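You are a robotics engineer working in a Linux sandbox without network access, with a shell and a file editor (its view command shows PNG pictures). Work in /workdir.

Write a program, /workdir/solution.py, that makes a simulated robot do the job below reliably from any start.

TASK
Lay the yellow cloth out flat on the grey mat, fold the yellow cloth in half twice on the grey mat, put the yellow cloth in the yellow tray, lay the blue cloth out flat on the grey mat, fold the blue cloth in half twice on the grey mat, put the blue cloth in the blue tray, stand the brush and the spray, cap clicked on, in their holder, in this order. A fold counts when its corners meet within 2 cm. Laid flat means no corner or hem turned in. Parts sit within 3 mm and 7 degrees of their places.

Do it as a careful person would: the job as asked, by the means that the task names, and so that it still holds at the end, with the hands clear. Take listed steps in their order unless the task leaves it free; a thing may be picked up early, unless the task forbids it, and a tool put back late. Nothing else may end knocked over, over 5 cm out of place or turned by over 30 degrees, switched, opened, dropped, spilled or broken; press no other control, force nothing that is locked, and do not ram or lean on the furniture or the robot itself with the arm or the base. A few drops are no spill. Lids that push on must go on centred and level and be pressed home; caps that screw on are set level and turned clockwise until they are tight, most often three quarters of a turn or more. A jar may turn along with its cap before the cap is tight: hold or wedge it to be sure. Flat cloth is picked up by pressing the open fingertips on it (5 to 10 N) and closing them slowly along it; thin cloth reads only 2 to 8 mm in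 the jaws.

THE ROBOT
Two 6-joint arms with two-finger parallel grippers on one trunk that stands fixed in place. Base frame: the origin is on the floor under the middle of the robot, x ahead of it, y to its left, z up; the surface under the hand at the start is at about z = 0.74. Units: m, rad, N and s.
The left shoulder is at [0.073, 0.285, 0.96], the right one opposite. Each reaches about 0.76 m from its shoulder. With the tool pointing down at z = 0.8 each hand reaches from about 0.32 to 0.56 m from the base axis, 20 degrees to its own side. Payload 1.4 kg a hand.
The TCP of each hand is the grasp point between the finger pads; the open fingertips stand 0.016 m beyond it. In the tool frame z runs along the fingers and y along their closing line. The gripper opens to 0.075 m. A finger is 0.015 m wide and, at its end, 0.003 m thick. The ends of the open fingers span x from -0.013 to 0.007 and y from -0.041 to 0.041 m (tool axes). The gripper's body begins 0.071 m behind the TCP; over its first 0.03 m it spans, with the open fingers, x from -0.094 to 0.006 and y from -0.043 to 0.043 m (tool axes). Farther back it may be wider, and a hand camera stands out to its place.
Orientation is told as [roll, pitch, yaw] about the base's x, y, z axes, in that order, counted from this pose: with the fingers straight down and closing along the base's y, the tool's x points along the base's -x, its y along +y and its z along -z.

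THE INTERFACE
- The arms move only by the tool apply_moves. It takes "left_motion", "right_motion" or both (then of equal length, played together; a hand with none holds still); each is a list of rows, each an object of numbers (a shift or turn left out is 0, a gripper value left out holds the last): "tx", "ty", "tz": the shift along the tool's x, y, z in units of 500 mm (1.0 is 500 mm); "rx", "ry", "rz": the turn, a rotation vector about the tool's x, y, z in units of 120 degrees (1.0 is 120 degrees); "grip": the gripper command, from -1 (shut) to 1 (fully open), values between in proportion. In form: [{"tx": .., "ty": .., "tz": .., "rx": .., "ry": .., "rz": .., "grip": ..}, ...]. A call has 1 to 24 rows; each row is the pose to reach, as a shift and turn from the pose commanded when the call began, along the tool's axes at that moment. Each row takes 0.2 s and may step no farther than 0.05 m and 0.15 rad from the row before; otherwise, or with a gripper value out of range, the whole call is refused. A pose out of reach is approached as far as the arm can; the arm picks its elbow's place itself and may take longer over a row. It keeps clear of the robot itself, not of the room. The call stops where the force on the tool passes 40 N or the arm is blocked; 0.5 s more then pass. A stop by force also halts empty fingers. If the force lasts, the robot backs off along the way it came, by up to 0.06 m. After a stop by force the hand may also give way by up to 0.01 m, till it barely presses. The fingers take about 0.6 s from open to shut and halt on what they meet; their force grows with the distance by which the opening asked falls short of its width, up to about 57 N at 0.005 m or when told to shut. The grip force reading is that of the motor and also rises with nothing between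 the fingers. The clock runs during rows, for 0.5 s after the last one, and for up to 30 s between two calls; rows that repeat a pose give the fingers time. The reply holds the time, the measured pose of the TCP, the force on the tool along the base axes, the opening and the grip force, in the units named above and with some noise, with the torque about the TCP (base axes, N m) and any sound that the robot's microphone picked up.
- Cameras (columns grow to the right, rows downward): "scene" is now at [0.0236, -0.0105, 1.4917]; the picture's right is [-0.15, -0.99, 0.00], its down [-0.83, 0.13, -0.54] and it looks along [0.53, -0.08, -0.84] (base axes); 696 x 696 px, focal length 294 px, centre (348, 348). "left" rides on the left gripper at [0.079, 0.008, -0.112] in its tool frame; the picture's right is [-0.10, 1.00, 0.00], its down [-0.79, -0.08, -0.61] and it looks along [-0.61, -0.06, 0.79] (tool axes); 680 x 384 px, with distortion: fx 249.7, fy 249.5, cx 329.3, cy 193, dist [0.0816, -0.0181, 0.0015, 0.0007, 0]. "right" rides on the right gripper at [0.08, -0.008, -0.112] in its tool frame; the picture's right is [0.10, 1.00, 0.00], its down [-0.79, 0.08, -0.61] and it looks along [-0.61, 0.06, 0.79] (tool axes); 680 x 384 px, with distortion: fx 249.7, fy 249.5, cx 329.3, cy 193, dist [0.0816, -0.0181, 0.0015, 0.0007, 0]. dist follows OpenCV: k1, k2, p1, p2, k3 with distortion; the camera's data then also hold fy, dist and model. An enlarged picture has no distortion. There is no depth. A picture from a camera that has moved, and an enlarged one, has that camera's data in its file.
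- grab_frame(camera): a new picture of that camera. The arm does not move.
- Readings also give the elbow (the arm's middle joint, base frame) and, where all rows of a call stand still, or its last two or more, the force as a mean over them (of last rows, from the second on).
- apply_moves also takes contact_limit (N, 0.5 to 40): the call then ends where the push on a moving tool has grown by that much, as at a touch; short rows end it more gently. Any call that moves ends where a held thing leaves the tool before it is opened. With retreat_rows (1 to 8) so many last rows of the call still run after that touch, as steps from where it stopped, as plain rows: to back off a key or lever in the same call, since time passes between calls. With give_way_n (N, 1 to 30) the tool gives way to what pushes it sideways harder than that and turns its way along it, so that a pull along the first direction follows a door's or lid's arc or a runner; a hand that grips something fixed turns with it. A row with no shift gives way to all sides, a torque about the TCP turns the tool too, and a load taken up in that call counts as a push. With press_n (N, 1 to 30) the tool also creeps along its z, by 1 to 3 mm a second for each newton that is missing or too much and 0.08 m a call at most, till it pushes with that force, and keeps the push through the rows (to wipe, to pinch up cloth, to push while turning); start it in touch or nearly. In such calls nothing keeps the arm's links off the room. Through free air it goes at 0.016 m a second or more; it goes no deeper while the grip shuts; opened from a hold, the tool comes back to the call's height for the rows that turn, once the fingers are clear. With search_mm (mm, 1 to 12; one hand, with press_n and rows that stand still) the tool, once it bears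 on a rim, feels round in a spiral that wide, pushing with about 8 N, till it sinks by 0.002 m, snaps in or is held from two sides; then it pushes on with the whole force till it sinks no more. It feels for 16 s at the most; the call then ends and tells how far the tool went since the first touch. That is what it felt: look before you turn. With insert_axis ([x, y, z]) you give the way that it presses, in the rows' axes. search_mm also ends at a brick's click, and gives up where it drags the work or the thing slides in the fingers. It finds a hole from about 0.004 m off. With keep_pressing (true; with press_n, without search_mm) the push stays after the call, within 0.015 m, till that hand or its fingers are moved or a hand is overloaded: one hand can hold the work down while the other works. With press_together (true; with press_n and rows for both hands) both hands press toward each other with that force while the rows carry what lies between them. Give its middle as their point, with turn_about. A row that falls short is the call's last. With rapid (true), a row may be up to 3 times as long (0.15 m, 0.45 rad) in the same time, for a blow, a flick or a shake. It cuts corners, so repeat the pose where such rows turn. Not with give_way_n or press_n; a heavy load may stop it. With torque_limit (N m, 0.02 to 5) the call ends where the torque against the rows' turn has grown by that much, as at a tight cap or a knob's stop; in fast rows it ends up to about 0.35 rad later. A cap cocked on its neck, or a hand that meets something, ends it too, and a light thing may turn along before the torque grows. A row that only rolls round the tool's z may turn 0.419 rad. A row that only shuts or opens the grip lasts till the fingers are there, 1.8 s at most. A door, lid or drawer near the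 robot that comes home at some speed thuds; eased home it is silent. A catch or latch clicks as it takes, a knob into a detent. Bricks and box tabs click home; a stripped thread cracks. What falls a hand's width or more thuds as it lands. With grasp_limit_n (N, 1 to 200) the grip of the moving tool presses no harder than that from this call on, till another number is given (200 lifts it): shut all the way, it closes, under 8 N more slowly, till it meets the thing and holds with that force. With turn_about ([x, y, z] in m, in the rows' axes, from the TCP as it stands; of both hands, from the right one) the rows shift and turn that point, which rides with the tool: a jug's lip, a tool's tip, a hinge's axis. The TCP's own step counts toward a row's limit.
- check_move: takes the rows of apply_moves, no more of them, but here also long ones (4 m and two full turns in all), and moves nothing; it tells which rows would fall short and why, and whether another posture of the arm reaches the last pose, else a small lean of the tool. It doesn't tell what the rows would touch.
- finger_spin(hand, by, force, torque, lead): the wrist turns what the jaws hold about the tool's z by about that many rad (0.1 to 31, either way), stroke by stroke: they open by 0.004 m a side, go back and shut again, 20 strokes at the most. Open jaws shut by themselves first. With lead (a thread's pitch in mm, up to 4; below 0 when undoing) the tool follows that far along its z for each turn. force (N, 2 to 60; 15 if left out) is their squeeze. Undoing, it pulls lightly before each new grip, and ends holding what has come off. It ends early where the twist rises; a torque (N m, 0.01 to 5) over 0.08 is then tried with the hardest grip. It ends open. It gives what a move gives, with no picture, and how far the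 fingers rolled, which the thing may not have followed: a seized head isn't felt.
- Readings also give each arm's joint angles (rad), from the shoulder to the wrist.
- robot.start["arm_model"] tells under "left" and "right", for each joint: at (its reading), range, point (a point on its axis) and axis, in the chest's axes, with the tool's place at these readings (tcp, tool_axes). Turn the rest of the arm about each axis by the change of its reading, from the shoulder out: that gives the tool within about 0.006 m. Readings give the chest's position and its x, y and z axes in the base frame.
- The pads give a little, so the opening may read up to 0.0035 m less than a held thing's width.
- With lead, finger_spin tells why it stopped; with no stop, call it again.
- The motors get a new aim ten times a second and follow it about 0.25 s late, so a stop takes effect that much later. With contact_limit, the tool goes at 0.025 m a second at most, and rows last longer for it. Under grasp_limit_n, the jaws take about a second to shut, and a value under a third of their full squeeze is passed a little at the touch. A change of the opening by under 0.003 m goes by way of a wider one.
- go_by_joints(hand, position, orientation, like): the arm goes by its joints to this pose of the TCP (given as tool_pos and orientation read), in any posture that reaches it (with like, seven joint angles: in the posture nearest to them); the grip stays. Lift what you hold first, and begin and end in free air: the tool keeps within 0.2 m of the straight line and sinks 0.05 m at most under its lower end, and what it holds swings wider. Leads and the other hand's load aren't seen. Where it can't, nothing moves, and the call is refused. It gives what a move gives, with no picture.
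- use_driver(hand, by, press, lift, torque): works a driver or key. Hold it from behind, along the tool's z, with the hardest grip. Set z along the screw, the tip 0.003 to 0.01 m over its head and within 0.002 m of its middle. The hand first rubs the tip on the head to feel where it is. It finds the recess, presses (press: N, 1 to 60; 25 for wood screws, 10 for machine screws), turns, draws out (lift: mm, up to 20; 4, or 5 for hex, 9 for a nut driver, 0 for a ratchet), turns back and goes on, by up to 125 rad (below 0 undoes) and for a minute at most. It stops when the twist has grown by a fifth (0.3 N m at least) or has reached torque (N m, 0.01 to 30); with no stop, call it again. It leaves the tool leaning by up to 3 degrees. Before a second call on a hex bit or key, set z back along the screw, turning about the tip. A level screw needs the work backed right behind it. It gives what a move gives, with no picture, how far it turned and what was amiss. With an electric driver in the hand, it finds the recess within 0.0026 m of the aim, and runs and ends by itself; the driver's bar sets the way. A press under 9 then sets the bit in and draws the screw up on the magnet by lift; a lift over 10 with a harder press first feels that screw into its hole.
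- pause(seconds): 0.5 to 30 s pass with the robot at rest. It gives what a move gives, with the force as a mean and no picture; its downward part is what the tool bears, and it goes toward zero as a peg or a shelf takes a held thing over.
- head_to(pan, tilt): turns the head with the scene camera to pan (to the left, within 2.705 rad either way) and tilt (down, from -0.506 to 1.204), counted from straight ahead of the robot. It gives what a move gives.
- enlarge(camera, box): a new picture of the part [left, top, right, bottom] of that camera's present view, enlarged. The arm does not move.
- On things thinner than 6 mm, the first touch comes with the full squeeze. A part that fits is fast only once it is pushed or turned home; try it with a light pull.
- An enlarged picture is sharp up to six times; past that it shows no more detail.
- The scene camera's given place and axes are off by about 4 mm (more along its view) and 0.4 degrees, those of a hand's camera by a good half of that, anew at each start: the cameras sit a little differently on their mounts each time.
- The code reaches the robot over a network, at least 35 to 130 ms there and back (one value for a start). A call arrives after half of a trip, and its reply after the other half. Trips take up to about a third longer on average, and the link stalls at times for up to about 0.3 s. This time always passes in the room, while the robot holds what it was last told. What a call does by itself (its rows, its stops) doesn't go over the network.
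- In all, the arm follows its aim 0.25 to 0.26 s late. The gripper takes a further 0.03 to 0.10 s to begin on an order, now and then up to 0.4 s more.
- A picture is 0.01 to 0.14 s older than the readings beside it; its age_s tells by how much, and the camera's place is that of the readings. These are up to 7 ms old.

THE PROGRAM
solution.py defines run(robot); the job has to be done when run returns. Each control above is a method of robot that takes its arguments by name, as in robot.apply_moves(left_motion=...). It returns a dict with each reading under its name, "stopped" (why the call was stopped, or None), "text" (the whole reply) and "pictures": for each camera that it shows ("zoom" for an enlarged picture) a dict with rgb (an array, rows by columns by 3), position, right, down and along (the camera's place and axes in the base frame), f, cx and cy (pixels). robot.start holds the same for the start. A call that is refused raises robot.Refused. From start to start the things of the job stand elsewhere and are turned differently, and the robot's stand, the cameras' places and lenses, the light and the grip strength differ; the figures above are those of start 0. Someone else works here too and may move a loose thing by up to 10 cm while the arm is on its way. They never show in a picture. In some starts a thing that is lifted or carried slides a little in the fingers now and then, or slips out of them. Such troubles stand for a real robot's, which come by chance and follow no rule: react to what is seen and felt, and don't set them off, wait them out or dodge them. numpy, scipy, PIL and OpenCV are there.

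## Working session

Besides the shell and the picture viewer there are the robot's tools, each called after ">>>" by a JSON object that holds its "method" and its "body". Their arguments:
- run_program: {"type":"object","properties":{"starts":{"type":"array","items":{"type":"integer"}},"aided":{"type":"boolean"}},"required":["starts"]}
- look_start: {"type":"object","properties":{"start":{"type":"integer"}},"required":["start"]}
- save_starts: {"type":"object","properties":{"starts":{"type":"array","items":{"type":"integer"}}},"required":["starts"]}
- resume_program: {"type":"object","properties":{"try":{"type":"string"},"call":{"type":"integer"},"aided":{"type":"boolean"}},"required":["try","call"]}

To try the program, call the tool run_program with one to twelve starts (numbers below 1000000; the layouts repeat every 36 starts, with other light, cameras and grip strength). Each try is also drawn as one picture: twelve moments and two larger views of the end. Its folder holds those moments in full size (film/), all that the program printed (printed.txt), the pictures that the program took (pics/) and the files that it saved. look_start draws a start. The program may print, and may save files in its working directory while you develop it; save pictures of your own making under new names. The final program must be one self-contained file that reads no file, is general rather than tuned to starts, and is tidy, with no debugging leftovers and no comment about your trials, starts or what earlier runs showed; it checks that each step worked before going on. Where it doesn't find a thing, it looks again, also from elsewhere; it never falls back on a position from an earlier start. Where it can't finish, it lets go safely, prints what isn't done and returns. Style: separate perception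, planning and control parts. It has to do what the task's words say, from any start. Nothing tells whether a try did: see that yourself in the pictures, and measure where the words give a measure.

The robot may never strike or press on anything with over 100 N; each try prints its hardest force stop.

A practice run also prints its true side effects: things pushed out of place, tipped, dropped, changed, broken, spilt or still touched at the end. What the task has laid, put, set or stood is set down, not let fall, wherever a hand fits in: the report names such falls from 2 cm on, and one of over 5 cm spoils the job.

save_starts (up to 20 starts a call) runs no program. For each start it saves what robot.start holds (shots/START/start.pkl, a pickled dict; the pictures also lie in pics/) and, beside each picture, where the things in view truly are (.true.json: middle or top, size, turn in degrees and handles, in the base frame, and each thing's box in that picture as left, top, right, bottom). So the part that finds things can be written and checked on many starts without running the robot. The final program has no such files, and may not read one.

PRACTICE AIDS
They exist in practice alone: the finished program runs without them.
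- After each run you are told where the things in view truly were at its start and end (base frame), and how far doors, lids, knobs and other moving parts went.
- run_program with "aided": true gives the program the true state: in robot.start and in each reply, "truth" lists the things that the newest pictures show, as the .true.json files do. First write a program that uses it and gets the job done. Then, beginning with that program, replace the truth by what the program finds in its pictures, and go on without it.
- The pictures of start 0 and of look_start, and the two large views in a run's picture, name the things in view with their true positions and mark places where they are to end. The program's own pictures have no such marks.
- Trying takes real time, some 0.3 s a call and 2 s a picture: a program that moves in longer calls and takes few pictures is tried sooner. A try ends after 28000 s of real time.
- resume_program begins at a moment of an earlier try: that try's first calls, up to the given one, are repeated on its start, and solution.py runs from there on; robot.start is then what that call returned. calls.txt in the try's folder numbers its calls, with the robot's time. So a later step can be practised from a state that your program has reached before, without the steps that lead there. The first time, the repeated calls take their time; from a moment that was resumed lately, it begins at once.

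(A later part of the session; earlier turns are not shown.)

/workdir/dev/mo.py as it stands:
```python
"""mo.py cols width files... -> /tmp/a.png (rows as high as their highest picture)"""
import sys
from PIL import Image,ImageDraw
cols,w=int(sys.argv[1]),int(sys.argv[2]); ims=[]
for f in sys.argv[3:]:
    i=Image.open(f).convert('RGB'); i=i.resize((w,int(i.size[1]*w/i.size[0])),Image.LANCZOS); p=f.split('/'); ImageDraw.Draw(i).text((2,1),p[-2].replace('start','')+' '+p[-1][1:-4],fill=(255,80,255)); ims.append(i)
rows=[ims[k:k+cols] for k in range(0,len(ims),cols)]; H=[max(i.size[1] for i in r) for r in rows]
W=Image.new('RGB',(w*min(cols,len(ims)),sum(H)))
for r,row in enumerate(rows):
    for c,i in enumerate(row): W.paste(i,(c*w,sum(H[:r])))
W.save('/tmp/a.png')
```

>>> {"method": "run_program", "body": {"starts": [72,74,75,76,77,79,82,85,87,97,99,103]}}

```text
start 72: the program ran to its end; ended at 830 s after 564 calls; force stops 1, the hardest at 40 N; side effects: none; picture: runs/061_start72/film.png
truly, at the start (base frame, m): yellow cloth middle [0.34, 0.263, 0.753]; grey mat top [0.433, 0.01, 0.74], turned -90.0 degrees; yellow tray top [0.573, 0.282, 0.744], turned -90.0 degrees; blue cloth middle [0.4, -0.291, 0.752]; blue tray top [0.573, -0.262, 0.744], turned -90.0 degrees; screen spray middle [0.371, -0.538, 0.786], turned -27.0 degrees; dust brush middle [0.495, -0.501, 0.787], turned 123.0 degrees; spray cap middle [0.325, -0.314, 0.754], turned 64.0 degrees; blue tray middle [0.573, -0.262, 0.75], turned -90.0 degrees; mended phone middle [0.468, -0.565, 0.748], turned -174.0 degrees
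truly, at the end (base frame, m): yellow cloth middle [0.4, 0.012, 0.742]; grey mat top [0.433, 0.01, 0.74], turned -90.0 degrees; yellow tray top [0.573, 0.287, 0.744], turned -92.0 degrees; blue cloth middle [0.4, -0.291, 0.752]; blue tray top [0.573, -0.262, 0.744], turned -90.0 degrees; screen spray middle [0.371, -0.538, 0.786], turned -27.0 degrees; dust brush middle [0.495, -0.501, 0.787], turned 123.0 degrees; spray cap middle [0.325, -0.314, 0.754], turned 64.0 degrees

start 74: the program ran to its end; ended at 828 s after 509 calls; force stops 1, the hardest at 40 N; side effects: cl brush on the floor; picture: runs/061_start74/film.png
truly, at the start (base frame, m): yellow cloth middle [0.459, 0.367, 0.754]; grey mat top [0.533, 0.11, 0.74], turned -90.0 degrees; yellow tray top [0.673, 0.382, 0.744], turned -90.0 degrees; blue cloth middle [0.456, -0.201, 0.755]; blue tray top [0.673, -0.162, 0.744], turned -90.0 degrees; screen spray middle [0.468, -0.334, 0.786], turned -16.0 degrees; dust brush middle [0.409, -0.401, 0.787], turned -177.0 degrees; spray cap middle [0.392, -0.275, 0.754], turned 106.0 degrees; parcel box right front ear middle [0.397, -0.601, 0.741], turned to -0.0 degrees (shut 90.0, open 0.0); parcel box right side middle [0.397, -0.693, 0.741], turned to 0.0 degrees (shut 90.0, open 0.0); parcel box inner wall middle [0.518, -0.548, 0.741], turned to -0.0 degrees (shut 90.0, open 0.0); parcel box wall top middle [0.518, -0.575, 0.741], turned to -0.0 degrees (shut 90.0, open 0.0); parcel box front wall middle [0.518, -0.603, 0.741], turned to -0.0 degrees (shut 90.0, open 0.0); mended phone middle [0.568, -0.465, 0.748], turned -174.0 degrees; parcel box right back ear middle [0.398, -0.784, 0.741], turned to 0.0 degrees (shut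 90.0, open 0.0); parcel box middle [0.518, -0.693, 0.741], turned -180.0 degrees
truly, at the end (base frame, m): yellow cloth middle [0.492, 0.093, 0.743]; grey mat top [0.533, 0.11, 0.74], turned -90.0 degrees; yellow tray top [0.673, 0.382, 0.744], turned -90.0 degrees; blue cloth middle [0.456, -0.15, 0.752]; blue tray top [0.673, -0.162, 0.744], turned -90.0 degrees; screen spray middle [0.468, -0.334, 0.786], turned -16.0 degrees; dust brush middle [-0.159, -0.254, 0.012], turned 79.0 degrees; spray cap middle [0.344, -0.038, 0.752], turned -101.0 degrees
truly, parts that move: parcel box right front ear turns from 90 (shut) to 0 (open) degrees: -0 at the start, -0 to -0 on the way, -0 at the end; parcel box right side turns from 90 (shut) to 0 (open) degrees: 0 at the start, 0 to 0 on the way, 0 at the end; parcel box inner wall turns from 90 (shut) to 0 (open) degrees: -0 at the start, -0 to -0 on the way, -0 at the end; parcel box wall top turns from 90 (shut) to 0 (open) degrees: -0 at the start, -0 to -0 on the way, -0 at the end; parcel box front wall turns from 90 (shut) to 0 (open) degrees: -0 at the start, -0 to -0 on the way, -0 at the end; parcel box right back ear turns from 90 (shut) to 0 (open) degrees: 0 at the start, 0 to 0 on the way, 0 at the end; parcel box left front ear turns from 90 (shut) to 0 (open) degrees: -0 at the start, -0 to -0 on the way, -0 at the end

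start 75: the program ran to its end; ended at 835 s after 539 calls; force stops 0; side effects: none; picture: runs/061_start75/film.png
truly, at the start (base frame, m): yellow cloth middle [0.404, 0.347, 0.754]; grey mat top [0.483, 0.11, 0.74], turned -90.0 degrees; blue cloth middle [0.45, -0.191, 0.752]; blue tray top [0.623, -0.162, 0.744], turned -90.0 degrees; screen spray middle [0.376, -0.452, 0.786], turned -82.0 degrees; dust brush middle [0.409, -0.398, 0.787], turned 11.0 degrees; spray cap middle [0.383, -0.248, 0.754], turned -114.0 degrees; parcel box right front ear middle [0.347, -0.601, 0.741], turned to -0.0 degrees (shut 90.0, open 0.0); parcel box inner wall middle [0.468, -0.548, 0.741], turned to -0.0 degrees (shut 90.0, open 0.0); parcel box wall top middle [0.468, -0.575, 0.741], turned to -0.0 degrees (shut 90.0, open 0.0); parcel box right side middle [0.347, -0.693, 0.741], turned to 0.0 degrees (shut 90.0, open 0.0); parcel box front wall middle [0.468, -0.603, 0.741], turned to -0.0 degrees (shut 90.0, open 0.0); mended phone middle [0.518, -0.465, 0.748], turned -174.0 degrees; parcel box middle [0.468, -0.693, 0.741], turned -180.0 degrees; parcel box right back ear middle [0.348, -0.784, 0.741], turned to 0.0 degrees (shut 90.0, open 0.0); parcel box left front ear middle [0.589, -0.601, 0.741], turned to -0.0 degrees (shut 90.0, open 0.0)
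truly, at the end (base frame, m): yellow cloth middle [0.405, 0.347, 0.753]; grey mat top [0.483, 0.11, 0.74], turned -90.0 degrees; yellow tray top [0.623, 0.382, 0.744], turned -90.0 degrees; blue cloth middle [0.498, 0.083, 0.742]; blue tray top [0.623, -0.162, 0.744], turned -90.0 degrees; screen spray middle [0.376, -0.452, 0.786], turned -82.0 degrees; dust brush middle [0.409, -0.398, 0.787], turned 11.0 degrees; spray cap middle [0.383, -0.248, 0.754], turned -114.0 degrees
truly, parts that move: parcel box right front ear turns from 90 (shut) to 0 (open) degrees: -0 at the start, -0 to -0 on the way, -0 at the end; parcel box inner wall turns from 90 (shut) to 0 (open) degrees: -0 at the start, -0 to -0 on the way, -0 at the end; parcel box wall top turns from 90 (shut) to 0 (open) degrees: -0 at the start, -0 to -0 on the way, -0 at the end; parcel box right side turns from 90 (shut) to 0 (open) degrees: 0 at the start, 0 to 0 on the way, 0 at the end; parcel box front wall turns from 90 (shut) to 0 (open) degrees: -0 at the start, -0 to -0 on the way, -0 at the end; parcel box right back ear turns from 90 (shut) to 0 (open) degrees: 0 at the start, 0 to 0 on the way, 0 at the end; parcel box left front ear turns from 90 (shut) to 0 (open) degrees: -0 at the start, -0 to -0 on the way, -0 at the end

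start 76: the program ran to its end; ended at 838 s after 521 calls; force stops 0; side effects: none; picture: runs/061_start76/film.png
truly, at the start (base frame, m): yellow cloth middle [0.454, 0.262, 0.754]; grey mat top [0.533, -0.04, 0.74], turned -90.0 degrees; yellow tray top [0.673, 0.232, 0.744], turned -90.0 degrees; blue cloth middle [0.45, -0.328, 0.751]; blue tray top [0.673, -0.312, 0.744], turned -90.0 degrees; screen spray middle [0.432, -0.619, 0.786], turned -109.0 degrees; dust brush middle [0.378, -0.438, 0.787], turned 124.0 degrees; spray cap middle [0.496, -0.549, 0.754], turned 158.0 degrees; parcel box right front ear middle [0.397, -0.751, 0.741], turned to -0.0 degrees (shut 90.0, open 0.0); parcel box inner wall middle [0.518, -0.698, 0.741], turned to -0.0 degrees (shut 90.0, open 0.0); mended phone middle [0.568, -0.615, 0.748], turned -174.0 degrees; parcel box wall top middle [0.518, -0.725, 0.741], turned to -0.0 degrees (shut 90.0, open 0.0); parcel box right side middle [0.397, -0.843, 0.741], turned to 0.0 degrees (shut 90.0, open 0.0)
truly, at the end (base frame, m): yellow cloth middle [0.52, -0.015, 0.743]; grey mat top [0.533, -0.04, 0.74], turned -90.0 degrees; yellow tray top [0.677, 0.242, 0.744], turned -91.0 degrees; blue cloth middle [0.45, -0.328, 0.751]; blue tray top [0.673, -0.312, 0.744], turned -90.0 degrees; screen spray middle [0.432, -0.619, 0.786], turned -109.0 degrees; dust brush middle [0.378, -0.438, 0.787], turned 124.0 degrees; spray cap middle [0.496, -0.549, 0.754], turned 158.0 degrees
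truly, parts that move: parcel box right front ear turns from 90 (shut) to 0 (open) degrees: -0 at the start, -0 to -0 on the way, -0 at the end; parcel box inner wall turns from 90 (shut) to 0 (open) degrees: -0 at the start, -0 to -0 on the way, -0 at the end; parcel box wall top turns from 90 (shut) to 0 (open) degrees: -0 at the start, -0 to -0 on the way, -0 at the end; parcel box right side turns from 90 (shut) to 0 (open) degrees: 0 at the start, 0 to 0 on the way, 0 at the end

start 77: the program ran to its end; ended at 848 s after 538 calls; force stops 0; side effects: none; picture: runs/061_start77/film.png
truly, at the start (base frame, m): yellow cloth middle [0.307, 0.305, 0.754]; grey mat top [0.383, 0.01, 0.74], turned -90.0 degrees; yellow tray top [0.523, 0.282, 0.744], turned -90.0 degrees; blue cloth middle [0.35, -0.291, 0.752]; blue tray top [0.523, -0.262, 0.744], turned -90.0 degrees; screen spray middle [0.231, -0.522, 0.786], turned 78.0 degrees; dust brush middle [0.297, -0.468, 0.787], turned 169.0 degrees; spray cap middle [0.254, -0.343, 0.754], turned -115.0 degrees; blue tray middle [0.523, -0.262, 0.75], turned -90.0 degrees; mended phone middle [0.418, -0.565, 0.748], turned -174.0 degrees; yellow tray middle [0.523, 0.282, 0.75], turned -90.0 degrees
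truly, at the end (base frame, m): yellow cloth middle [0.307, 0.305, 0.754]; grey mat top [0.383, 0.01, 0.74], turned -90.0 degrees; yellow tray top [0.523, 0.282, 0.744], turned -90.0 degrees; blue cloth middle [0.393, 0.004, 0.743]; blue tray top [0.523, -0.262, 0.744], turned -90.0 degrees; screen spray middle [0.231, -0.522, 0.786], turned 78.0 degrees; dust brush middle [0.297, -0.468, 0.787], turned 169.0 degrees; spray cap middle [0.254, -0.343, 0.754], turned -115.0 degrees; yellow tray middle [0.523, 0.282, 0.75], turned -90.0 degrees; blue tray middle [0.523, -0.262, 0.75], turned -90.0 degrees
truly, parts that move: parcel box inner wall turns from 90 (shut) to 0 (open) degrees: -0 at the start, -0 to -0 on the way, -0 at the end; parcel box wall top turns from 90 (shut) to 0 (open) degrees: -0 at the start, -0 to -0 on the way, -0 at the end; parcel box front wall turns from 90 (shut) to 0 (open) degrees: -0 at the start, -0 to -0 on the way, -0 at the end; parcel box left front ear turns from 90 (shut) to 0 (open) degrees: -0 at the start, -0 to -0 on the way, -0 at the end; parcel box right front ear turns from 90 (shut) to 0 (open) degrees: -0 at the start, -0 to -0 on the way, -0 at the end

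start 79: the program ran to its end; ended at 836 s after 548 calls; force stops 0; side effects: none; picture: runs/061_start79/film.png
truly, at the start (base frame, m): yellow cloth middle [0.4, 0.226, 0.753]; grey mat top [0.483, 0.01, 0.74], turned -90.0 degrees; yellow tray top [0.623, 0.282, 0.744], turned -90.0 degrees; blue cloth middle [0.42, -0.241, 0.754]; blue tray top [0.623, -0.262, 0.744], turned -90.0 degrees; screen spray middle [0.304, -0.49, 0.786], turned -147.0 degrees; dust brush middle [0.342, -0.387, 0.787], turned -176.0 degrees; spray cap middle [0.377, -0.452, 0.754], turned 79.0 degrees; parcel box right front ear middle [0.347, -0.701, 0.741], turned to -0.0 degrees (shut 90.0, open 0.0); parcel box inner wall middle [0.468, -0.648, 0.741], turned to -0.0 degrees (shut 90.0, open 0.0); parcel box wall top middle [0.468, -0.675, 0.741], turned to -0.0 degrees (shut 90.0, open 0.0); mended phone middle [0.518, -0.565, 0.748], turned -174.0 degrees; parcel box right side middle [0.347, -0.793, 0.741], turned to 0.0 degrees (shut 90.0, open 0.0); parcel box front wall middle [0.468, -0.703, 0.741], turned to -0.0 degrees (shut 90.0, open 0.0); parcel box middle [0.468, -0.793, 0.741], turned -180.0 degrees; parcel box right back ear middle [0.348, -0.884, 0.741], turned to 0.0 degrees (shut 90.0, open 0.0)
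truly, at the end (base frame, m): yellow cloth middle [0.4, 0.226, 0.753]; grey mat top [0.483, 0.01, 0.74], turned -90.0 degrees; yellow tray top [0.623, 0.288, 0.744], turned -91.0 degrees; blue cloth middle [0.492, 0.004, 0.744]; blue tray top [0.623, -0.267, 0.744], turned -89.0 degrees; screen spray middle [0.304, -0.49, 0.786], turned -147.0 degrees; dust brush middle [0.342, -0.387, 0.787], turned -176.0 degrees; spray cap middle [0.377, -0.452, 0.754], turned 79.0 degrees
truly, parts that move: parcel box right front ear turns from 90 (shut) to 0 (open) degrees: -0 at the start, -0 to -0 on the way, -0 at the end; parcel box inner wall turns from 90 (shut) to 0 (open) degrees: -0 at the start, -0 to -0 on the way, -0 at the end; parcel box wall top turns from 90 (shut) to 0 (open) degrees: -0 at the start, -0 to -0 on the way, -0 at the end; parcel box right side turns from 90 (shut) to 0 (open) degrees: 0 at the start, 0 to 0 on the way, 0 at the end; parcel box front wall turns from 90 (shut) to 0 (open) degrees: -0 at the start, -0 to -0 on the way, -0 at the end; parcel box right back ear turns from 90 (shut) to 0 (open) degrees: 0 at the start, 0 to 0 on the way, 0 at the end; parcel box left front ear turns from 90 (shut) to 0 (open) degrees: -0 at the start, -0 to -0 on the way, -0 at the end

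start 82: the program ran to its end; ended at 832 s after 520 calls; force stops 0; side effects: none; picture: runs/061_start82/film.png
truly, at the start (base frame, m): yellow cloth middle [0.35, 0.493, 0.755]; grey mat top [0.433, 0.16, 0.74], turned -90.0 degrees; yellow tray top [0.573, 0.432, 0.744], turned -90.0 degrees; blue cloth middle [0.4, -0.141, 0.752]; blue tray top [0.573, -0.112, 0.744], turned -90.0 degrees; screen spray middle [0.351, -0.227, 0.786], turned 18.0 degrees; dust brush middle [0.408, -0.344, 0.787], turned -27.0 degrees; spray cap middle [0.295, -0.322, 0.754], turned -45.0 degrees; blue tray middle [0.573, -0.112, 0.75], turned -90.0 degrees; yellow tray middle [0.573, 0.432, 0.75], turned -90.0 degrees; mended phone middle [0.468, -0.415, 0.748], turned -174.0 degrees
truly, at the end (base frame, m): yellow cloth middle [0.571, 0.432, 0.751]; grey mat top [0.433, 0.16, 0.74], turned -90.0 degrees; yellow tray top [0.573, 0.432, 0.744], turned -90.0 degrees; blue cloth middle [0.433, 0.156, 0.742]; blue tray top [0.573, -0.112, 0.744], turned -90.0 degrees; screen spray middle [0.351, -0.227, 0.786], turned 18.0 degrees; dust brush middle [0.408, -0.344, 0.787], turned -27.0 degrees; spray cap middle [0.295, -0.322, 0.754], turned -45.0 degrees; mended phone middle [0.468, -0.415, 0.748], turned -174.0 degrees; parcel box inner wall middle [0.418, -0.498, 0.741], turned to -0.0 degrees (shut 90.0, open 0.0)
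truly, parts that move: parcel box inner wall turns from 90 (shut) to 0 (open) degrees: -0 at the start, -0 to -0 on the way, -0 at the end; parcel box wall top turns from 90 (shut) to 0 (open) degrees: -0 at the start, -0 to -0 on the way, -0 at the end; parcel box front wall turns from 90 (shut) to 0 (open) degrees: -0 at the start, -0 to -0 on the way, -0 at the end; parcel box left front ear turns from 90 (shut) to 0 (open) degrees: -0 at the start, -0 to -0 on the way, -0 at the end; parcel box right front ear turns from 90 (shut) to 0 (open) degrees: -0 at the start, -0 to -0 on the way, -0 at the end

start 85: the program ran to its end; ended at 857 s after 531 calls; force stops 0; side effects: none; picture: runs/061_start85/film.png
truly, at the start (base frame, m): yellow cloth middle [0.448, 0.404, 0.755]; grey mat top [0.533, 0.11, 0.74], turned -90.0 degrees; yellow tray top [0.673, 0.382, 0.744], turned -90.0 degrees; blue cloth middle [0.5, -0.191, 0.752]; blue tray top [0.673, -0.162, 0.744], turned -90.0 degrees; screen spray middle [0.402, -0.389, 0.786], turned 169.0 degrees; dust brush middle [0.43, -0.274, 0.787], turned -73.0 degrees; spray cap middle [0.403, -0.223, 0.754], turned 161.0 degrees; parcel box right front ear middle [0.397, -0.601, 0.741], turned to -0.0 degrees (shut 90.0, open 0.0); parcel box inner wall middle [0.518, -0.548, 0.741], turned to -0.0 degrees (shut 90.0, open 0.0); parcel box right side middle [0.397, -0.693, 0.741], turned to 0.0 degrees (shut 90.0, open 0.0); parcel box wall top middle [0.518, -0.575, 0.741], turned to -0.0 degrees (shut 90.0, open 0.0); parcel box front wall middle [0.518, -0.603, 0.741], turned to -0.0 degrees (shut 90.0, open 0.0); mended phone middle [0.568, -0.465, 0.748], turned -174.0 degrees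; parcel box middle [0.518, -0.693, 0.741], turned -180.0 degrees; parcel box right back ear middle [0.398, -0.784, 0.741], turned to 0.0 degrees (shut 90.0, open 0.0)
truly, at the end (base frame, m): yellow cloth middle [0.448, 0.404, 0.755]; grey mat top [0.533, 0.11, 0.74], turned -90.0 degrees; yellow tray top [0.673, 0.382, 0.744], turned -90.0 degrees; blue cloth middle [0.491, 0.054, 0.747]; blue tray top [0.683, -0.177, 0.744], turned -89.0 degrees; screen spray middle [0.402, -0.389, 0.786], turned 169.0 degrees; dust brush middle [0.43, -0.274, 0.787], turned -73.0 degrees; spray cap middle [0.403, -0.223, 0.754], turned 161.0 degrees
truly, parts that move: parcel box right front ear turns from 90 (shut) to 0 (open) degrees: -0 at the start, -0 to -0 on the way, -0 at the end; parcel box inner wall turns from 90 (shut) to 0 (open) degrees: -0 at the start, -0 to -0 on the way, -0 at the end; parcel box right side turns from 90 (shut) to 0 (open) degrees: 0 at the start, 0 to 0 on the way, 0 at the end; parcel box wall top turns from 90 (shut) to 0 (open) degrees: -0 at the start, -0 to -0 on the way, -0 at the end; parcel box front wall turns from 90 (shut) to 0 (open) degrees: -0 at the start, -0 to -0 on the way, -0 at the end; parcel box right back ear turns from 90 (shut) to 0 (open) degrees: 0 at the start, 0 to 0 on the way, 0 at the end; parcel box left front ear turns from 90 (shut) to 0 (open) degrees: -0 at the start, -0 to -0 on the way, -0 at the end

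start 87: the program ran to its end; ended at 872 s after 542 calls; force stops 0; side effects: none; picture: runs/061_start87/film.png
truly, at the start (base frame, m): yellow cloth middle [0.421, 0.478, 0.754]; grey mat top [0.483, 0.16, 0.74], turned -90.0 degrees; yellow tray top [0.623, 0.432, 0.744], turned -90.0 degrees; blue cloth middle [0.45, -0.141, 0.752]; blue tray top [0.623, -0.112, 0.744], turned -90.0 degrees; screen spray middle [0.365, -0.236, 0.786], turned 67.0 degrees; dust brush middle [0.363, -0.338, 0.787], turned 53.0 degrees; spray cap middle [0.307, -0.26, 0.754], turned 34.0 degrees; parcel box right front ear middle [0.347, -0.551, 0.741], turned to -0.0 degrees (shut 90.0, open 0.0); parcel box inner wall middle [0.468, -0.498, 0.741], turned to -0.0 degrees (shut 90.0, open 0.0); parcel box right side middle [0.347, -0.643, 0.741], turned to 0.0 degrees (shut 90.0, open 0.0); parcel box wall top middle [0.468, -0.525, 0.741], turned to -0.0 degrees (shut 90.0, open 0.0); parcel box front wall middle [0.468, -0.553, 0.741], turned to -0.0 degrees (shut 90.0, open 0.0); mended phone middle [0.518, -0.415, 0.748], turned -174.0 degrees; parcel box middle [0.468, -0.643, 0.741], turned -180.0 degrees; parcel box right back ear middle [0.348, -0.734, 0.741], turned to 0.0 degrees (shut 90.0, open 0.0)
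truly, at the end (base frame, m): yellow cloth middle [0.421, 0.478, 0.754]; grey mat top [0.483, 0.16, 0.74], turned -90.0 degrees; yellow tray top [0.623, 0.432, 0.744], turned -90.0 degrees; blue cloth middle [0.611, -0.118, 0.749]; blue tray top [0.623, -0.112, 0.744], turned -90.0 degrees; screen spray middle [0.365, -0.236, 0.786], turned 67.0 degrees; dust brush middle [0.363, -0.338, 0.787], turned 53.0 degrees; spray cap middle [0.307, -0.26, 0.754], turned 34.0 degrees; mended phone middle [0.518, -0.415, 0.748], turned -174.0 degrees
truly, parts that move: parcel box right front ear turns from 90 (shut) to 0 (open) degrees: -0 at the start, -0 to -0 on the way, -0 at the end; parcel box inner wall turns from 90 (shut) to 0 (open) degrees: -0 at the start, -0 to -0 on the way, -0 at the end; parcel box right side turns from 90 (shut) to 0 (open) degrees: 0 at the start, 0 to 0 on the way, 0 at the end; parcel box wall top turns from 90 (shut) to 0 (open) degrees: -0 at the start, -0 to -0 on the way, -0 at the end; parcel box front wall turns from 90 (shut) to 0 (open) degrees: -0 at the start, -0 to -0 on the way, -0 at the end; parcel box right back ear turns from 90 (shut) to 0 (open) degrees: 0 at the start, 0 to 0 on the way, 0 at the end; parcel box left front ear turns from 90 (shut) to 0 (open) degrees: -0 at the start, -0 to -0 on the way, -0 at the end

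start 97: the program ran to its end; ended at 878 s after 533 calls; force stops 0; side effects: none; picture: runs/061_start97/film.png
truly, at the start (base frame, m): yellow cloth middle [0.46, 0.307, 0.754]; grey mat top [0.533, 0.01, 0.74], turned -90.0 degrees; yellow tray top [0.673, 0.282, 0.744], turned -90.0 degrees; blue cloth middle [0.5, -0.291, 0.752]; blue tray top [0.673, -0.262, 0.744], turned -90.0 degrees; screen spray middle [0.436, -0.41, 0.786], turned -7.0 degrees; dust brush middle [0.366, -0.254, 0.787], turned -140.0 degrees; spray cap middle [0.385, -0.344, 0.754], turned -60.0 degrees; blue tray middle [0.673, -0.262, 0.75], turned -90.0 degrees
truly, at the end (base frame, m): yellow cloth middle [0.46, 0.307, 0.754]; grey mat top [0.533, 0.01, 0.74], turned -90.0 degrees; yellow tray top [0.673, 0.282, 0.744], turned -90.0 degrees; blue cloth middle [0.516, -0.028, 0.746]; blue tray top [0.673, -0.262, 0.744], turned -90.0 degrees; screen spray middle [0.436, -0.41, 0.786], turned -7.0 degrees; dust brush middle [0.366, -0.254, 0.787], turned -140.0 degrees; spray cap middle [0.385, -0.344, 0.754], turned -60.0 degrees
truly, parts that move: parcel box inner wall turns from 90 (shut) to 0 (open) degrees: -0 at the start, -0 to -0 on the way, -0 at the end; parcel box wall top turns from 90 (shut) to 0 (open) degrees: -0 at the start, -0 to -0 on the way, -0 at the end; parcel box front wall turns from 90 (shut) to 0 (open) degrees: -0 at the start, -0 to -0 on the way, -0 at the end; parcel box left front ear turns from 90 (shut) to 0 (open) degrees: -0 at the start, -0 to -0 on the way, -0 at the end; parcel box right front ear turns from 90 (shut) to 0 (open) degrees: -0 at the start, -0 to -0 on the way, -0 at the end

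start 99: the program ran to its end; ended at 538 s after 412 calls; force stops 0; side effects: cl blue is still touched; picture: runs/061_start99/film.png
truly, at the start (base frame, m): yellow cloth middle [0.452, 0.345, 0.757]; grey mat top [0.533, 0.11, 0.74], turned -90.0 degrees; yellow tray top [0.673, 0.382, 0.744], turned -90.0 degrees; blue cloth middle [0.448, -0.173, 0.752]; blue tray top [0.673, -0.162, 0.744], turned -90.0 degrees; screen spray middle [0.525, -0.374, 0.786], turned 171.0 degrees; dust brush middle [0.43, -0.332, 0.787], turned 100.0 degrees; spray cap middle [0.386, -0.426, 0.754], turned 109.0 degrees
truly, at the end (base frame, m): yellow cloth middle [0.455, 0.351, 0.75]; grey mat top [0.533, 0.11, 0.74], turned -90.0 degrees; yellow tray top [0.673, 0.382, 0.744], turned -90.0 degrees; blue cloth middle [0.353, 0.262, 0.951]; blue tray top [0.673, -0.162, 0.744], turned -90.0 degrees; screen spray middle [0.525, -0.374, 0.786], turned 171.0 degrees; dust brush middle [0.43, -0.332, 0.787], turned 100.0 degrees; spray cap middle [0.386, -0.426, 0.754], turned 109.0 degrees
truly, parts that move: parcel box inner wall turns from 90 (shut) to 0 (open) degrees: -0 at the start, -0 to -0 on the way, -0 at the end

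start 103: the program ran to its end; ended at 823 s after 497 calls; force stops 0; side effects: none; picture: runs/061_start103/film.png
truly, at the start (base frame, m): yellow cloth middle [0.403, 0.427, 0.752]; grey mat top [0.483, 0.16, 0.74], turned -90.0 degrees; yellow tray top [0.623, 0.432, 0.744], turned -90.0 degrees; blue cloth middle [0.409, -0.154, 0.756]; blue tray top [0.623, -0.112, 0.744], turned -90.0 degrees; screen spray middle [0.39, -0.304, 0.786], turned 123.0 degrees; dust brush middle [0.332, -0.339, 0.787], turned -149.0 degrees; spray cap middle [0.379, -0.418, 0.754], turned -40.0 degrees; blue tray middle [0.623, -0.112, 0.75], turned -90.0 degrees; yellow tray middle [0.623, 0.432, 0.75], turned -90.0 degrees; mended phone middle [0.518, -0.415, 0.748], turned -174.0 degrees
truly, at the end (base frame, m): yellow cloth middle [0.403, 0.427, 0.752]; grey mat top [0.483, 0.16, 0.74], turned -90.0 degrees; yellow tray top [0.623, 0.432, 0.744], turned -90.0 degrees; blue cloth middle [0.46, 0.135, 0.742]; blue tray top [0.623, -0.112, 0.744], turned -90.0 degrees; screen spray middle [0.39, -0.304, 0.786], turned 123.0 degrees; dust brush middle [0.332, -0.339, 0.787], turned -149.0 degrees; spray cap middle [0.379, -0.418, 0.754], turned -40.0 degrees; mended phone middle [0.518, -0.415, 0.748], turned -174.0 degrees
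truly, parts that move: parcel box inner wall turns from 90 (shut) to 0 (open) degrees: -0 at the start, -0 to -0 on the way, -0 at the end; parcel box wall top turns from 90 (shut) to 0 (open) degrees: -0 at the start, -0 to -0 on the way, -0 at the end; parcel box front wall turns from 90 (shut) to 0 (open) degrees: -0 at the start, -0 to -0 on the way, -0 at the end; parcel box right front ear turns from 90 (shut) to 0 (open) degrees: -0 at the start, -0 to -0 on the way, -0 at the end; parcel box left front ear turns from 90 (shut) to 0 (open) degrees: -0 at the start, -0 to -0 on the way, -0 at the end
```

```bash
cd /workdir; cp -r src src_bak9; cat dev/hist.py | head -30; python3 dev/hist.py 061
```

```text
import sys,glob,re
for d in sorted(glob.glob(f'/workdir/runs/{sys.argv[1]}_start*'),key=lambda d:int(d.split('start')[1].split('_')[0])):
    out=[]
    for l in open(d+'/log.txt'):
        m=re.match(r'SEEN (\w+) (\w+) d(\d+) A=(\d+).*t=(\d+)',l)
        if m: out.append(f"{m[2][:11]}:{m[4]}")
        elif l.startswith('STATE') and l[6]!='0': out[-1]+='='+'LFHQS'[int(l[6])]
        elif l.startswith('FORCED'): out[-1]+='!'
        elif l.startswith(('FAILED','DONE','Traceback')): out.append(l.strip()[:34])
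        elif 'DISTURBED' in l: out.append('DIST')
        elif 'flaps' in l: out.append('<'+''.join(re.findall(r'flaps (\w)\w+ \[(.*?)\]',l)[0]).replace('.','')+'>')
        elif l.startswith('   !') and 'left the tool' not in l: out.append('{'+l[5:50].strip()+'}')
    print(d.split('start')[1],' '.join(out))
72 heap:294 drag:564 stretch:562 hang:635 corner_wipe:634 turn:521 corner_wipe:519 {132 apply_moves stopped in row 5 (right hand)} hang:593 stretch:624 stretch:637=F fold1:332=H fold2:180 {212 apply_moves left hand out of reach, appro} skim:195 {257 apply_moves stopped in row 2 (left hand):} skim:362 skim:584 stretch:583 hang:581 stretch:578 hang:607 stretch:599 corner_wipe:596 corner_wipe:591 hang:578 stretch:589 corner_wipe:585 corner_wipe:581 hang:520 stretch:601 stretch:596 corner_wipe:589 stretch:593 corner_wipe:589 hang:561 stretch:603 stretch:601 FAILED time
74 heap:264 drag:590 shift:600 stretch:615 corner_wipe:612 turn:487 corner_wipe:485 hang:607 stretch:604 corner_wipe:603 hang:473 {184 apply_moves None ['heard: thud, thud, thu} drag:247 skim:292 skim:307 drag:191 skim:353 skim:401 {334 apply_moves stopped in row 5 (right hand)} hang:548 hang:599 stretch:606 corner_wipe:616 corner_wipe:623 shift:632=F fold1:312=H skim:354 skim:384 hang:370 skim:474 FAILED time
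75 heap:177 drag:225 skim:439 hang:629 corner_pull:599 corner_wipe:601 turn:497 hang:593 stretch:613 {168 apply_moves right hand out of reach, appr} stretch:615 hang:612 stretch:629=F fold1:324=H {234 apply_moves right hand out of reach, appr} fold2:181 {250 apply_moves right hand out of reach, appr} skim:419 hang:599 stretch:599 corner_wipe:606 hang:539 hang:636 corner_wipe:626 {366 apply_moves right hand out of reach, appr} {367 apply_moves right hand out of reach, appr} {368 apply_moves right hand out of reach, appr} stretch:635 turn:553 corner_wipe:551 hang:599 stretch:631 corner_wipe:628 hang:596 stretch:625 hang:576 hang:557 stretch:609 stretch:621 corner_wipe:618 FAILED time
76 heap:307 drag:509 hang:620 stretch:637=F fold1:327=H fold2:187 {134 apply_moves left hand out of reach, appro} skim:371 skim:273 skim:348 skim:631=F fold1:326=H fold2:179 skim:178 skim:249 skim:501 hang:478 hang:602 hang:622 stretch:642 corner_wipe:638 turn:552 corner_wipe:554 hang:605 stretch:622 corner_wipe:618 stretch:635 corner_pull:614 turn:494 hang:594 FAILED time
77 heap:181 drag:246 skim:540 hang:625 stretch:638 corner_wipe:636=F fold1:329=H fold2:192 skim:178 skim:502 hang:621=F fold1:328=H fold2:178 skim:199 skim:534 hang:511 stretch:520 {325 apply_moves right hand out of reach, appr} {326 apply_moves left hand out of reach, appro} {327 apply_moves left hand out of reach, appro} {328 apply_moves left hand out of reach, appro} {329 apply_moves left hand out of reach, appro} {330 apply_moves None ['the left forearm leant} hang:599 stretch:600 corner_wipe:608 hang:640 corner_wipe:635=F fold1:328=H fold2:181 skim:253 skim:427 hang:461 stretch:455 {526 apply_moves None ['the left forearm leant} {527 apply_moves None ['the right forearm lean} hang:519 FAILED time
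79 heap:198 drag:201 skim:343 skim:578 stretch:623=F fold1:317=H fold2:161 skim:436 skim:451 stretch:440 hang:486 stretch:514 hang:518 stretch:549 stretch:549 corner_wipe:547 skim:613 stretch:630=F fold1:329=H fold2:183 skim:376 skim:365 skim:627 corner_wipe:626 turn:508 corner_wipe:505 hang:582 stretch:592 stretch:595 corner_wipe:598 corner_pull:625 hang:568 FAILED time
82 heap:274 drag:287 drag:514 hang:617 stretch:620 hang:594 stretch:582 stretch:597 hang:651=F fold1:338=H fold2:189 skim:207 skim:627=F fold1:336=H fold2:185 skim:329 skim:589 {338 apply_moves right hand out of reach, appr} {339 apply_moves right hand out of reach, appr} {340 apply_moves right hand out of reach, appr} {341 apply_moves right hand out of reach, appr} stretch:579 hang:605 stretch:633=F fold1:336=H fold2:176=Q stowed:188=S DONE yellow [#428 t=680.6 real=745 heap:177 drag:239 skim:526 {494 apply_moves right hand out of reach, appr} {495 apply_moves right hand out of reach, appr} {496 apply_moves right hand out of reach, appr} stretch:523 hang:625 FAILED time
85 heap:178 drag:165 skim:273 skim:230 skim:282 skim:279 drag:438 hang:392 hang:601 skim:596 stretch:609 corner_wipe:608 corner_pull:602 hang:622 stretch:629 corner_wipe:628 corner_wipe:625=F fold1:308=H fold2:200 skim:403 hang:561 {383 apply_moves right hand out of reach, appr} {384 apply_moves right hand out of reach, appr} stretch:624 stretch:639=F fold1:313 skim:542 stretch:552 stretch:547 hang:579 {487 apply_moves right hand out of reach, appr} {488 apply_moves right hand out of reach, appr} stretch:641=F fold1:322=H fold2:173 FAILED time
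87 heap:176 drag:195 skim:376 skim:588 {123 apply_moves right hand out of reach, appr} stretch:566 stretch:586 hang:583 hang:606 stretch:601 hang:617 stretch:631=F fold1:315=H fold2:180 skim:189 skim:310 skim:603 stretch:603 hang:607 {364 apply_moves right hand out of reach, appr} {365 apply_moves right hand out of reach, appr} stretch:613 stretch:623 shift:625=F fold1:315=H fold2:179 skim:482 hang:631 shift:631=F fold1:316=H fold2:170=Q stowed:170=S DONE blue [#539 t=865.2 real=954]
97 heap:177 drag:208 skim:262 {83 apply_moves right hand out of reach, appro} skim:244 skim:282 skim:475 stretch:475 hang:571 stretch:594 stretch:604 hang:585 stretch:583 hang:609=F fold1:301 skim:613 stretch:613 hang:597 stretch:617 stretch:622 hang:530 stretch:546 corner_wipe:556 hang:611 corner_wipe:613 corner_wipe:616 turn:481 hang:625=F fold1:317=H fold2:176 FAILED time
99 heap:213 drag:391 DIST drag:362 DIST drag:371 DIST drag:368 DIST drag:377 DIST drag:373 DIST drag:360 DIST drag:367 DIST drag:368 DIST drag:363 DIST drag:367 DIST drag:363 DIST drag:352 DIST drag:336 DIST drag:358 DIST drag:366 DIST drag:362 DIST drag:375 DIST drag:365 DIST drag:368 DIST drag:356 DIST drag:353 DIST drag:362 DIST drag:350 DIST drag:367 DIST drag:369 DIST drag:352 DIST drag:366 DIST drag:365 DIST drag:363 DIST drag:345 DIST drag:352 DIST drag:347 DIST drag:350 DIST drag:357 DIST drag:352 DIST drag:370 DIST drag:355 DIST drag:366 DIST drag:344 DIST drag:360 DIST drag:360 DIST drag:349 DIST drag:367 DIST drag:345 DIST drag:355 DIST drag:366 DIST drag:351 DIST drag:362 DIST drag:358 DIST drag:344 DIST drag:366 DIST drag:356 DIST drag:371 DIST drag:356 DIST drag:359 DIST drag:358 DIST drag:363 DIST drag:355 DIST FAILED the blue cloth is not laid 
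103 heap:164 drag:396 hang:639=F fold1:324=H fold2:174 skim:217 skim:242 skim:338 skim:331 drag:420 hang:591 stretch:603 corner_wipe:602 corner_wipe:601 turn:523 hang:576 stretch:599 stretch:599 hang:626 corner_wipe:622 shift:637=F fold1:323=H fold2:183 skim:502 hang:561 stretch:598 stretch:605 hang:552 stretch:602 stretch:613 FAILED time
```

```bash
cd /workdir; grep "SEEN.*fold2" runs/061_*/log.txt | sed 's/runs.061_start//; s/.log.txt:SEEN//' | cut -c1-125; python3 dev/mo.py 6 320 $(ls runs/061_*/d*_arch.jpg); cp /tmp/a.png /tmp/b.png; cat dev/f2.py; python3 dev/f2.py fold2 061
```

```text
103 blue fold2 d013 A=174 len [129, 132, 129, 141] cgap [8, 5, 3, 1] hgap 4 tips [0.4, 0.8, 0.9, 1.0] over -61 [#105 t=167.5 
103 blue fold2 d051 A=183 len [139, 132, 144, 130] cgap [4, 4, 3, 7] hgap 6 tips [0.9, 0.6, 0.7, 0.7] over -64 [#391 t=652.9 
72 yellow fold2 d027 A=180 len [135, 150, 127, 134] cgap [10, 20, 1, 1] hgap 15 tips [0.1, 0.0, 0.9, 0.8] over -64 [#198 t=28
75 blue fold2 d031 A=181 len [160, 124, 115, 162] cgap [34, 6, 8, 3] hgap 22 tips [0.0, 0.6, 0.5, 0.9] over -44 [#242 t=371.9
76 yellow fold2 d015 A=187 len [159, 126, 125, 149] cgap [19, 3, 1, 7] hgap 13 tips [0.0, 1.0, 0.7, 0.4] over -45 [#121 t=188
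76 yellow fold2 d029 A=179 len [138, 123, 139, 146] cgap [13, 6, 5, 23] hgap 21 tips [0.7, 0.9, 0.5, 0.0] over -39 [#250 t=40
77 blue fold2 d019 A=192 len [143, 123, 149, 156] cgap [28, 1, 1, 18] hgap 23 tips [0.0, 1.0, 0.9, 0.0] over -39 [#149 t=217.
77 blue fold2 d031 A=178 len [141, 122, 120, 173] cgap [32, 4, 2, 5] hgap 24 tips [0.0, 0.4, 1.0, 0.6] over -40 [#252 t=386.8
77 blue fold2 d055 A=181 len [167, 114, 117, 176] cgap [44, 4, 2, 5] hgap 26 tips [0.0, 0.9, 0.8, 1.0] over -41 [#429 t=664.5
79 blue fold2 d017 A=161 len [126, 138, 121, 129] cgap [3, 1, 18, 3] hgap 12 tips [1.0, 1.0, 0.0, 0.8] over -49 [#141 t=209.0
79 blue fold2 d045 A=183 len [148, 129, 119, 157] cgap [27, 0, 0, 1] hgap 17 tips [0.0, 1.0, 0.8, 1.0] over -55 [#352 t=545.6
82 yellow fold2 d025 A=189 len [141, 151, 125, 141] cgap [8, 10, 8, 1] hgap 6 tips [0.9, 0.2, 0.7, 0.9] over -59 [#191 t=295.
82 yellow fold2 d035 A=185 len [137, 128, 128, 155] cgap [12, 1, 2, 2] hgap 10 tips [0.9, 1.0, 0.6, 1.0] over -56 [#278 t=444
82 yellow fold2 d051 A=176 len [127, 132, 131, 144] cgap [4, 1, 4, 8] hgap 5 tips [0.9, 0.9, 0.6, 0.3] over -62 [#413 t=659.4
85 blue fold2 d041 A=200 len [126, 133, 143, 177] cgap [25, 1, 4, 13] hgap 22 tips [0.0, 1.0, 0.9, 0.9] over 20 [#336 t=533.3
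85 blue fold2 d067 A=173 len [122, 124, 134, 158] cgap [2, 8, 2, 24] hgap 18 tips [1.0, 0.3, 0.4, 0.0] over -43 [#531 t=856.8
87 blue fold2 d029 A=180 len [136, 141, 131, 138] cgap [6, 17, 7, 2] hgap 15 tips [0.9, 0.0, 0.4, 0.9] over -46 [#257 t=409.6
87 blue fold2 d051 A=179 len [135, 131, 124, 153] cgap [17, 2, 2, 1] hgap 13 tips [0.0, 0.7, 0.9, 0.9] over -49 [#430 t=691.3
87 blue fold2 d063 A=170 len [123, 133, 128, 138] cgap [1, 1, 3, 1] hgap 1 tips [0.9, 1.0, 0.9, 1.0] over -53 [#523 t=842.0 r
97 blue fold2 d061 A=176 len [132, 122, 141, 143] cgap [4, 1, 1, 18] hgap 14 tips [0.9, 0.9, 0.9, 0.0] over -60 [#533 t=877.2
import sys,glob,re
for run in sys.argv[2:]:
  for f in sorted(glob.glob(f'runs/{run}_start*/log.txt')):
    L=open(f).read().split('\n'); on=False
    for l in L:
        if l.startswith(' '+sys.argv[1]+' '): on=True; out=[f.split('/')[1].replace('start',''), 'lean '+' '.join(re.findall(r'\], (-?[\d.]+)\)',l))]; n=0
        elif on:
            wg=' '.join(f'{w}/{g}' for w,g in re.findall(r'w=([\d.]+) g=(\d+)',l))
            if l.startswith(' landed'): out.append('z '+' '.join(re.findall(r'z=(-?[\d.]+)',l))+' F '+' '.join(x.split()[-1].strip('.') for x in re.findall(r'F=\[([^\]]*)\]',l)))
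            if l.startswith(' closed'): out.append('C '+wg)
            if l.startswith(' flaps'): out.append(re.search(r'\[[^\]]*\]',l).group(0).replace('.','').replace('  ',' '))
            if l.startswith(' carried') and n<2: out.append('L '+wg); n+=1
            if l.startswith('SEEN'): on=False; print(' | '.join(out), '=>', ' '.join(l.split()[4:]).split(' tips')[0].replace(',',''))
061_103 | lean 0.6 0.6 | z 3.1 1.5 F 6 10 | L 21.8/0 21.9/0 | L 3.3/55 2.6/56 => A=174 len [129 132 129 141] cgap [8 5 3 1] hgap 4
061_103 | lean 0.6 0.6 | z 2.2 1.1 F 8 9 | L 21.2/0 21.9/0 | L 3.3/14 2.1/56 => A=183 len [139 132 144 130] cgap [4 4 3 7] hgap 6
061_72 | lean 0.6 0.6 | z 0.7 2.1 F 11 9 | L 22.2/0 21.7/0 | L 2.6/57 2.6/57 => A=180 len [135 150 127 134] cgap [10 20 1 1] hgap 15
061_75 | lean 0.6 0.6 | z 2.6 1.0 F 9 10 | L 21.4/0 21.6/0 | L 2.7/52 2.4/53 => A=181 len [160 124 115 162] cgap [34 6 8 3] hgap 22
061_76 | lean 0.6 0.6 | z 0.4 1.8 F 11 10 | L 21.7/0 22.2/0 | L 2.0/55 2.5/54 => A=187 len [159 126 125 149] cgap [19 3 1 7] hgap 13
061_76 | lean 0.6 0.6 | z 0.9 1.2 F 10 10 | L 21.4/0 21.8/0 | L 1.7/54 3.0/7 => A=179 len [138 123 139 146] cgap [13 6 5 23] hgap 21
061_77 | lean 0.4 0.7 | z 2.1 2.3 F 13 9 | L 22.0/0 22.0/0 | L 2.5/53 2.4/53 => A=192 len [143 123 149 156] cgap [28 1 1 18] hgap 23
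061_77 | lean 0.5 0.6 | z 2.4 2.3 F 10 10 | L 21.7/0 22.0/0 | L 2.4/53 2.4/53 => A=178 len [141 122 120 173] cgap [32 4 2 5] hgap 24
061_77 | lean 0.5 0.6 | z 2.5 2.1 F 11 10 | L 22.3/0 22.1/0 | L 2.4/53 2.1/53 => A=181 len [167 114 117 176] cgap [44 4 2 5] hgap 26
061_79 | lean 0.6 0.6 | z 2.1 1.4 F 11 7 | L 22.1/0 21.4/0 | L 2.9/59 2.4/59 => A=161 len [126 138 121 129] cgap [3 1 18 3] hgap 12
061_79 | lean 0.6 0.6 | z 1.8 0.9 F 12 8 | L 21.3/0 21.5/0 | L 2.6/59 2.2/59 => A=183 len [148 129 119 157] cgap [27 0 0 1] hgap 17
061_82 | lean 0.4 0.7 | z 1.4 0.1 F 11 7 | L 21.9/0 22.1/0 | L 1.9/57 2.1/57 => A=189 len [141 151 125 141] cgap [8 10 8 1] hgap 6
061_82 | lean 0.4 0.7 | z 1.6 0.2 F 10 7 | L 22.4/0 21.7/0 | L 1.9/56 2.3/56 => A=185 len [137 128 128 155] cgap [12 1 2 2] hgap 10
061_82 | lean 0.4 0.7 | z 1.5 -0.2 F 10 8 | L 22.0/0 21.8/0 | L 2.1/57 2.1/57 => A=176 len [127 132 131 144] cgap [4 1 4 8] hgap 5
061_85 | lean 0.6 0.6 | z 1.7 -0.5 F 10 10 | L 22.1/0 21.5/0 | L 2.4/54 2.8/20 => A=200 len [126 133 143 177] cgap [25 1 4 13] hgap 22
061_85 | lean 0.6 0.6 | z 2.1 -0.2 F 8 11 | L 22.1/0 22.5/0 | L 2.2/54 2.8/54 => A=173 len [122 124 134 158] cgap [2 8 2 24] hgap 18
061_87 | lean 0.6 0.6 | z 3.1 1.5 F 10 8 | L 24.8/0 22.9/0 | L 2.3/50 2.5/50 => A=180 len [136 141 131 138] cgap [6 17 7 2] hgap 15
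061_87 | lean 0.6 0.6 | z 2.6 1.3 F 9 10 | L 21.4/0 20.3/0 | L 2.6/50 3.0/24 => A=179 len [135 131 124 153] cgap [17 2 2 1] hgap 13
061_87 | lean 0.6 0.6 | z 2.5 1.5 F 10 10 | L 22.3/0 21.8/0 | L 2.9/50 2.3/50 => A=170 len [123 133 128 138] cgap [1 1 3 1] hgap 1
061_97 | lean 0.6 0.6 | z 3.5 2.0 F 6 5 | L 19.8/0 21.9/0 | L 2.5/57 2.5/57 => A=176 len [132 122 141 143] cgap [4 1 1 18] hgap 14
```

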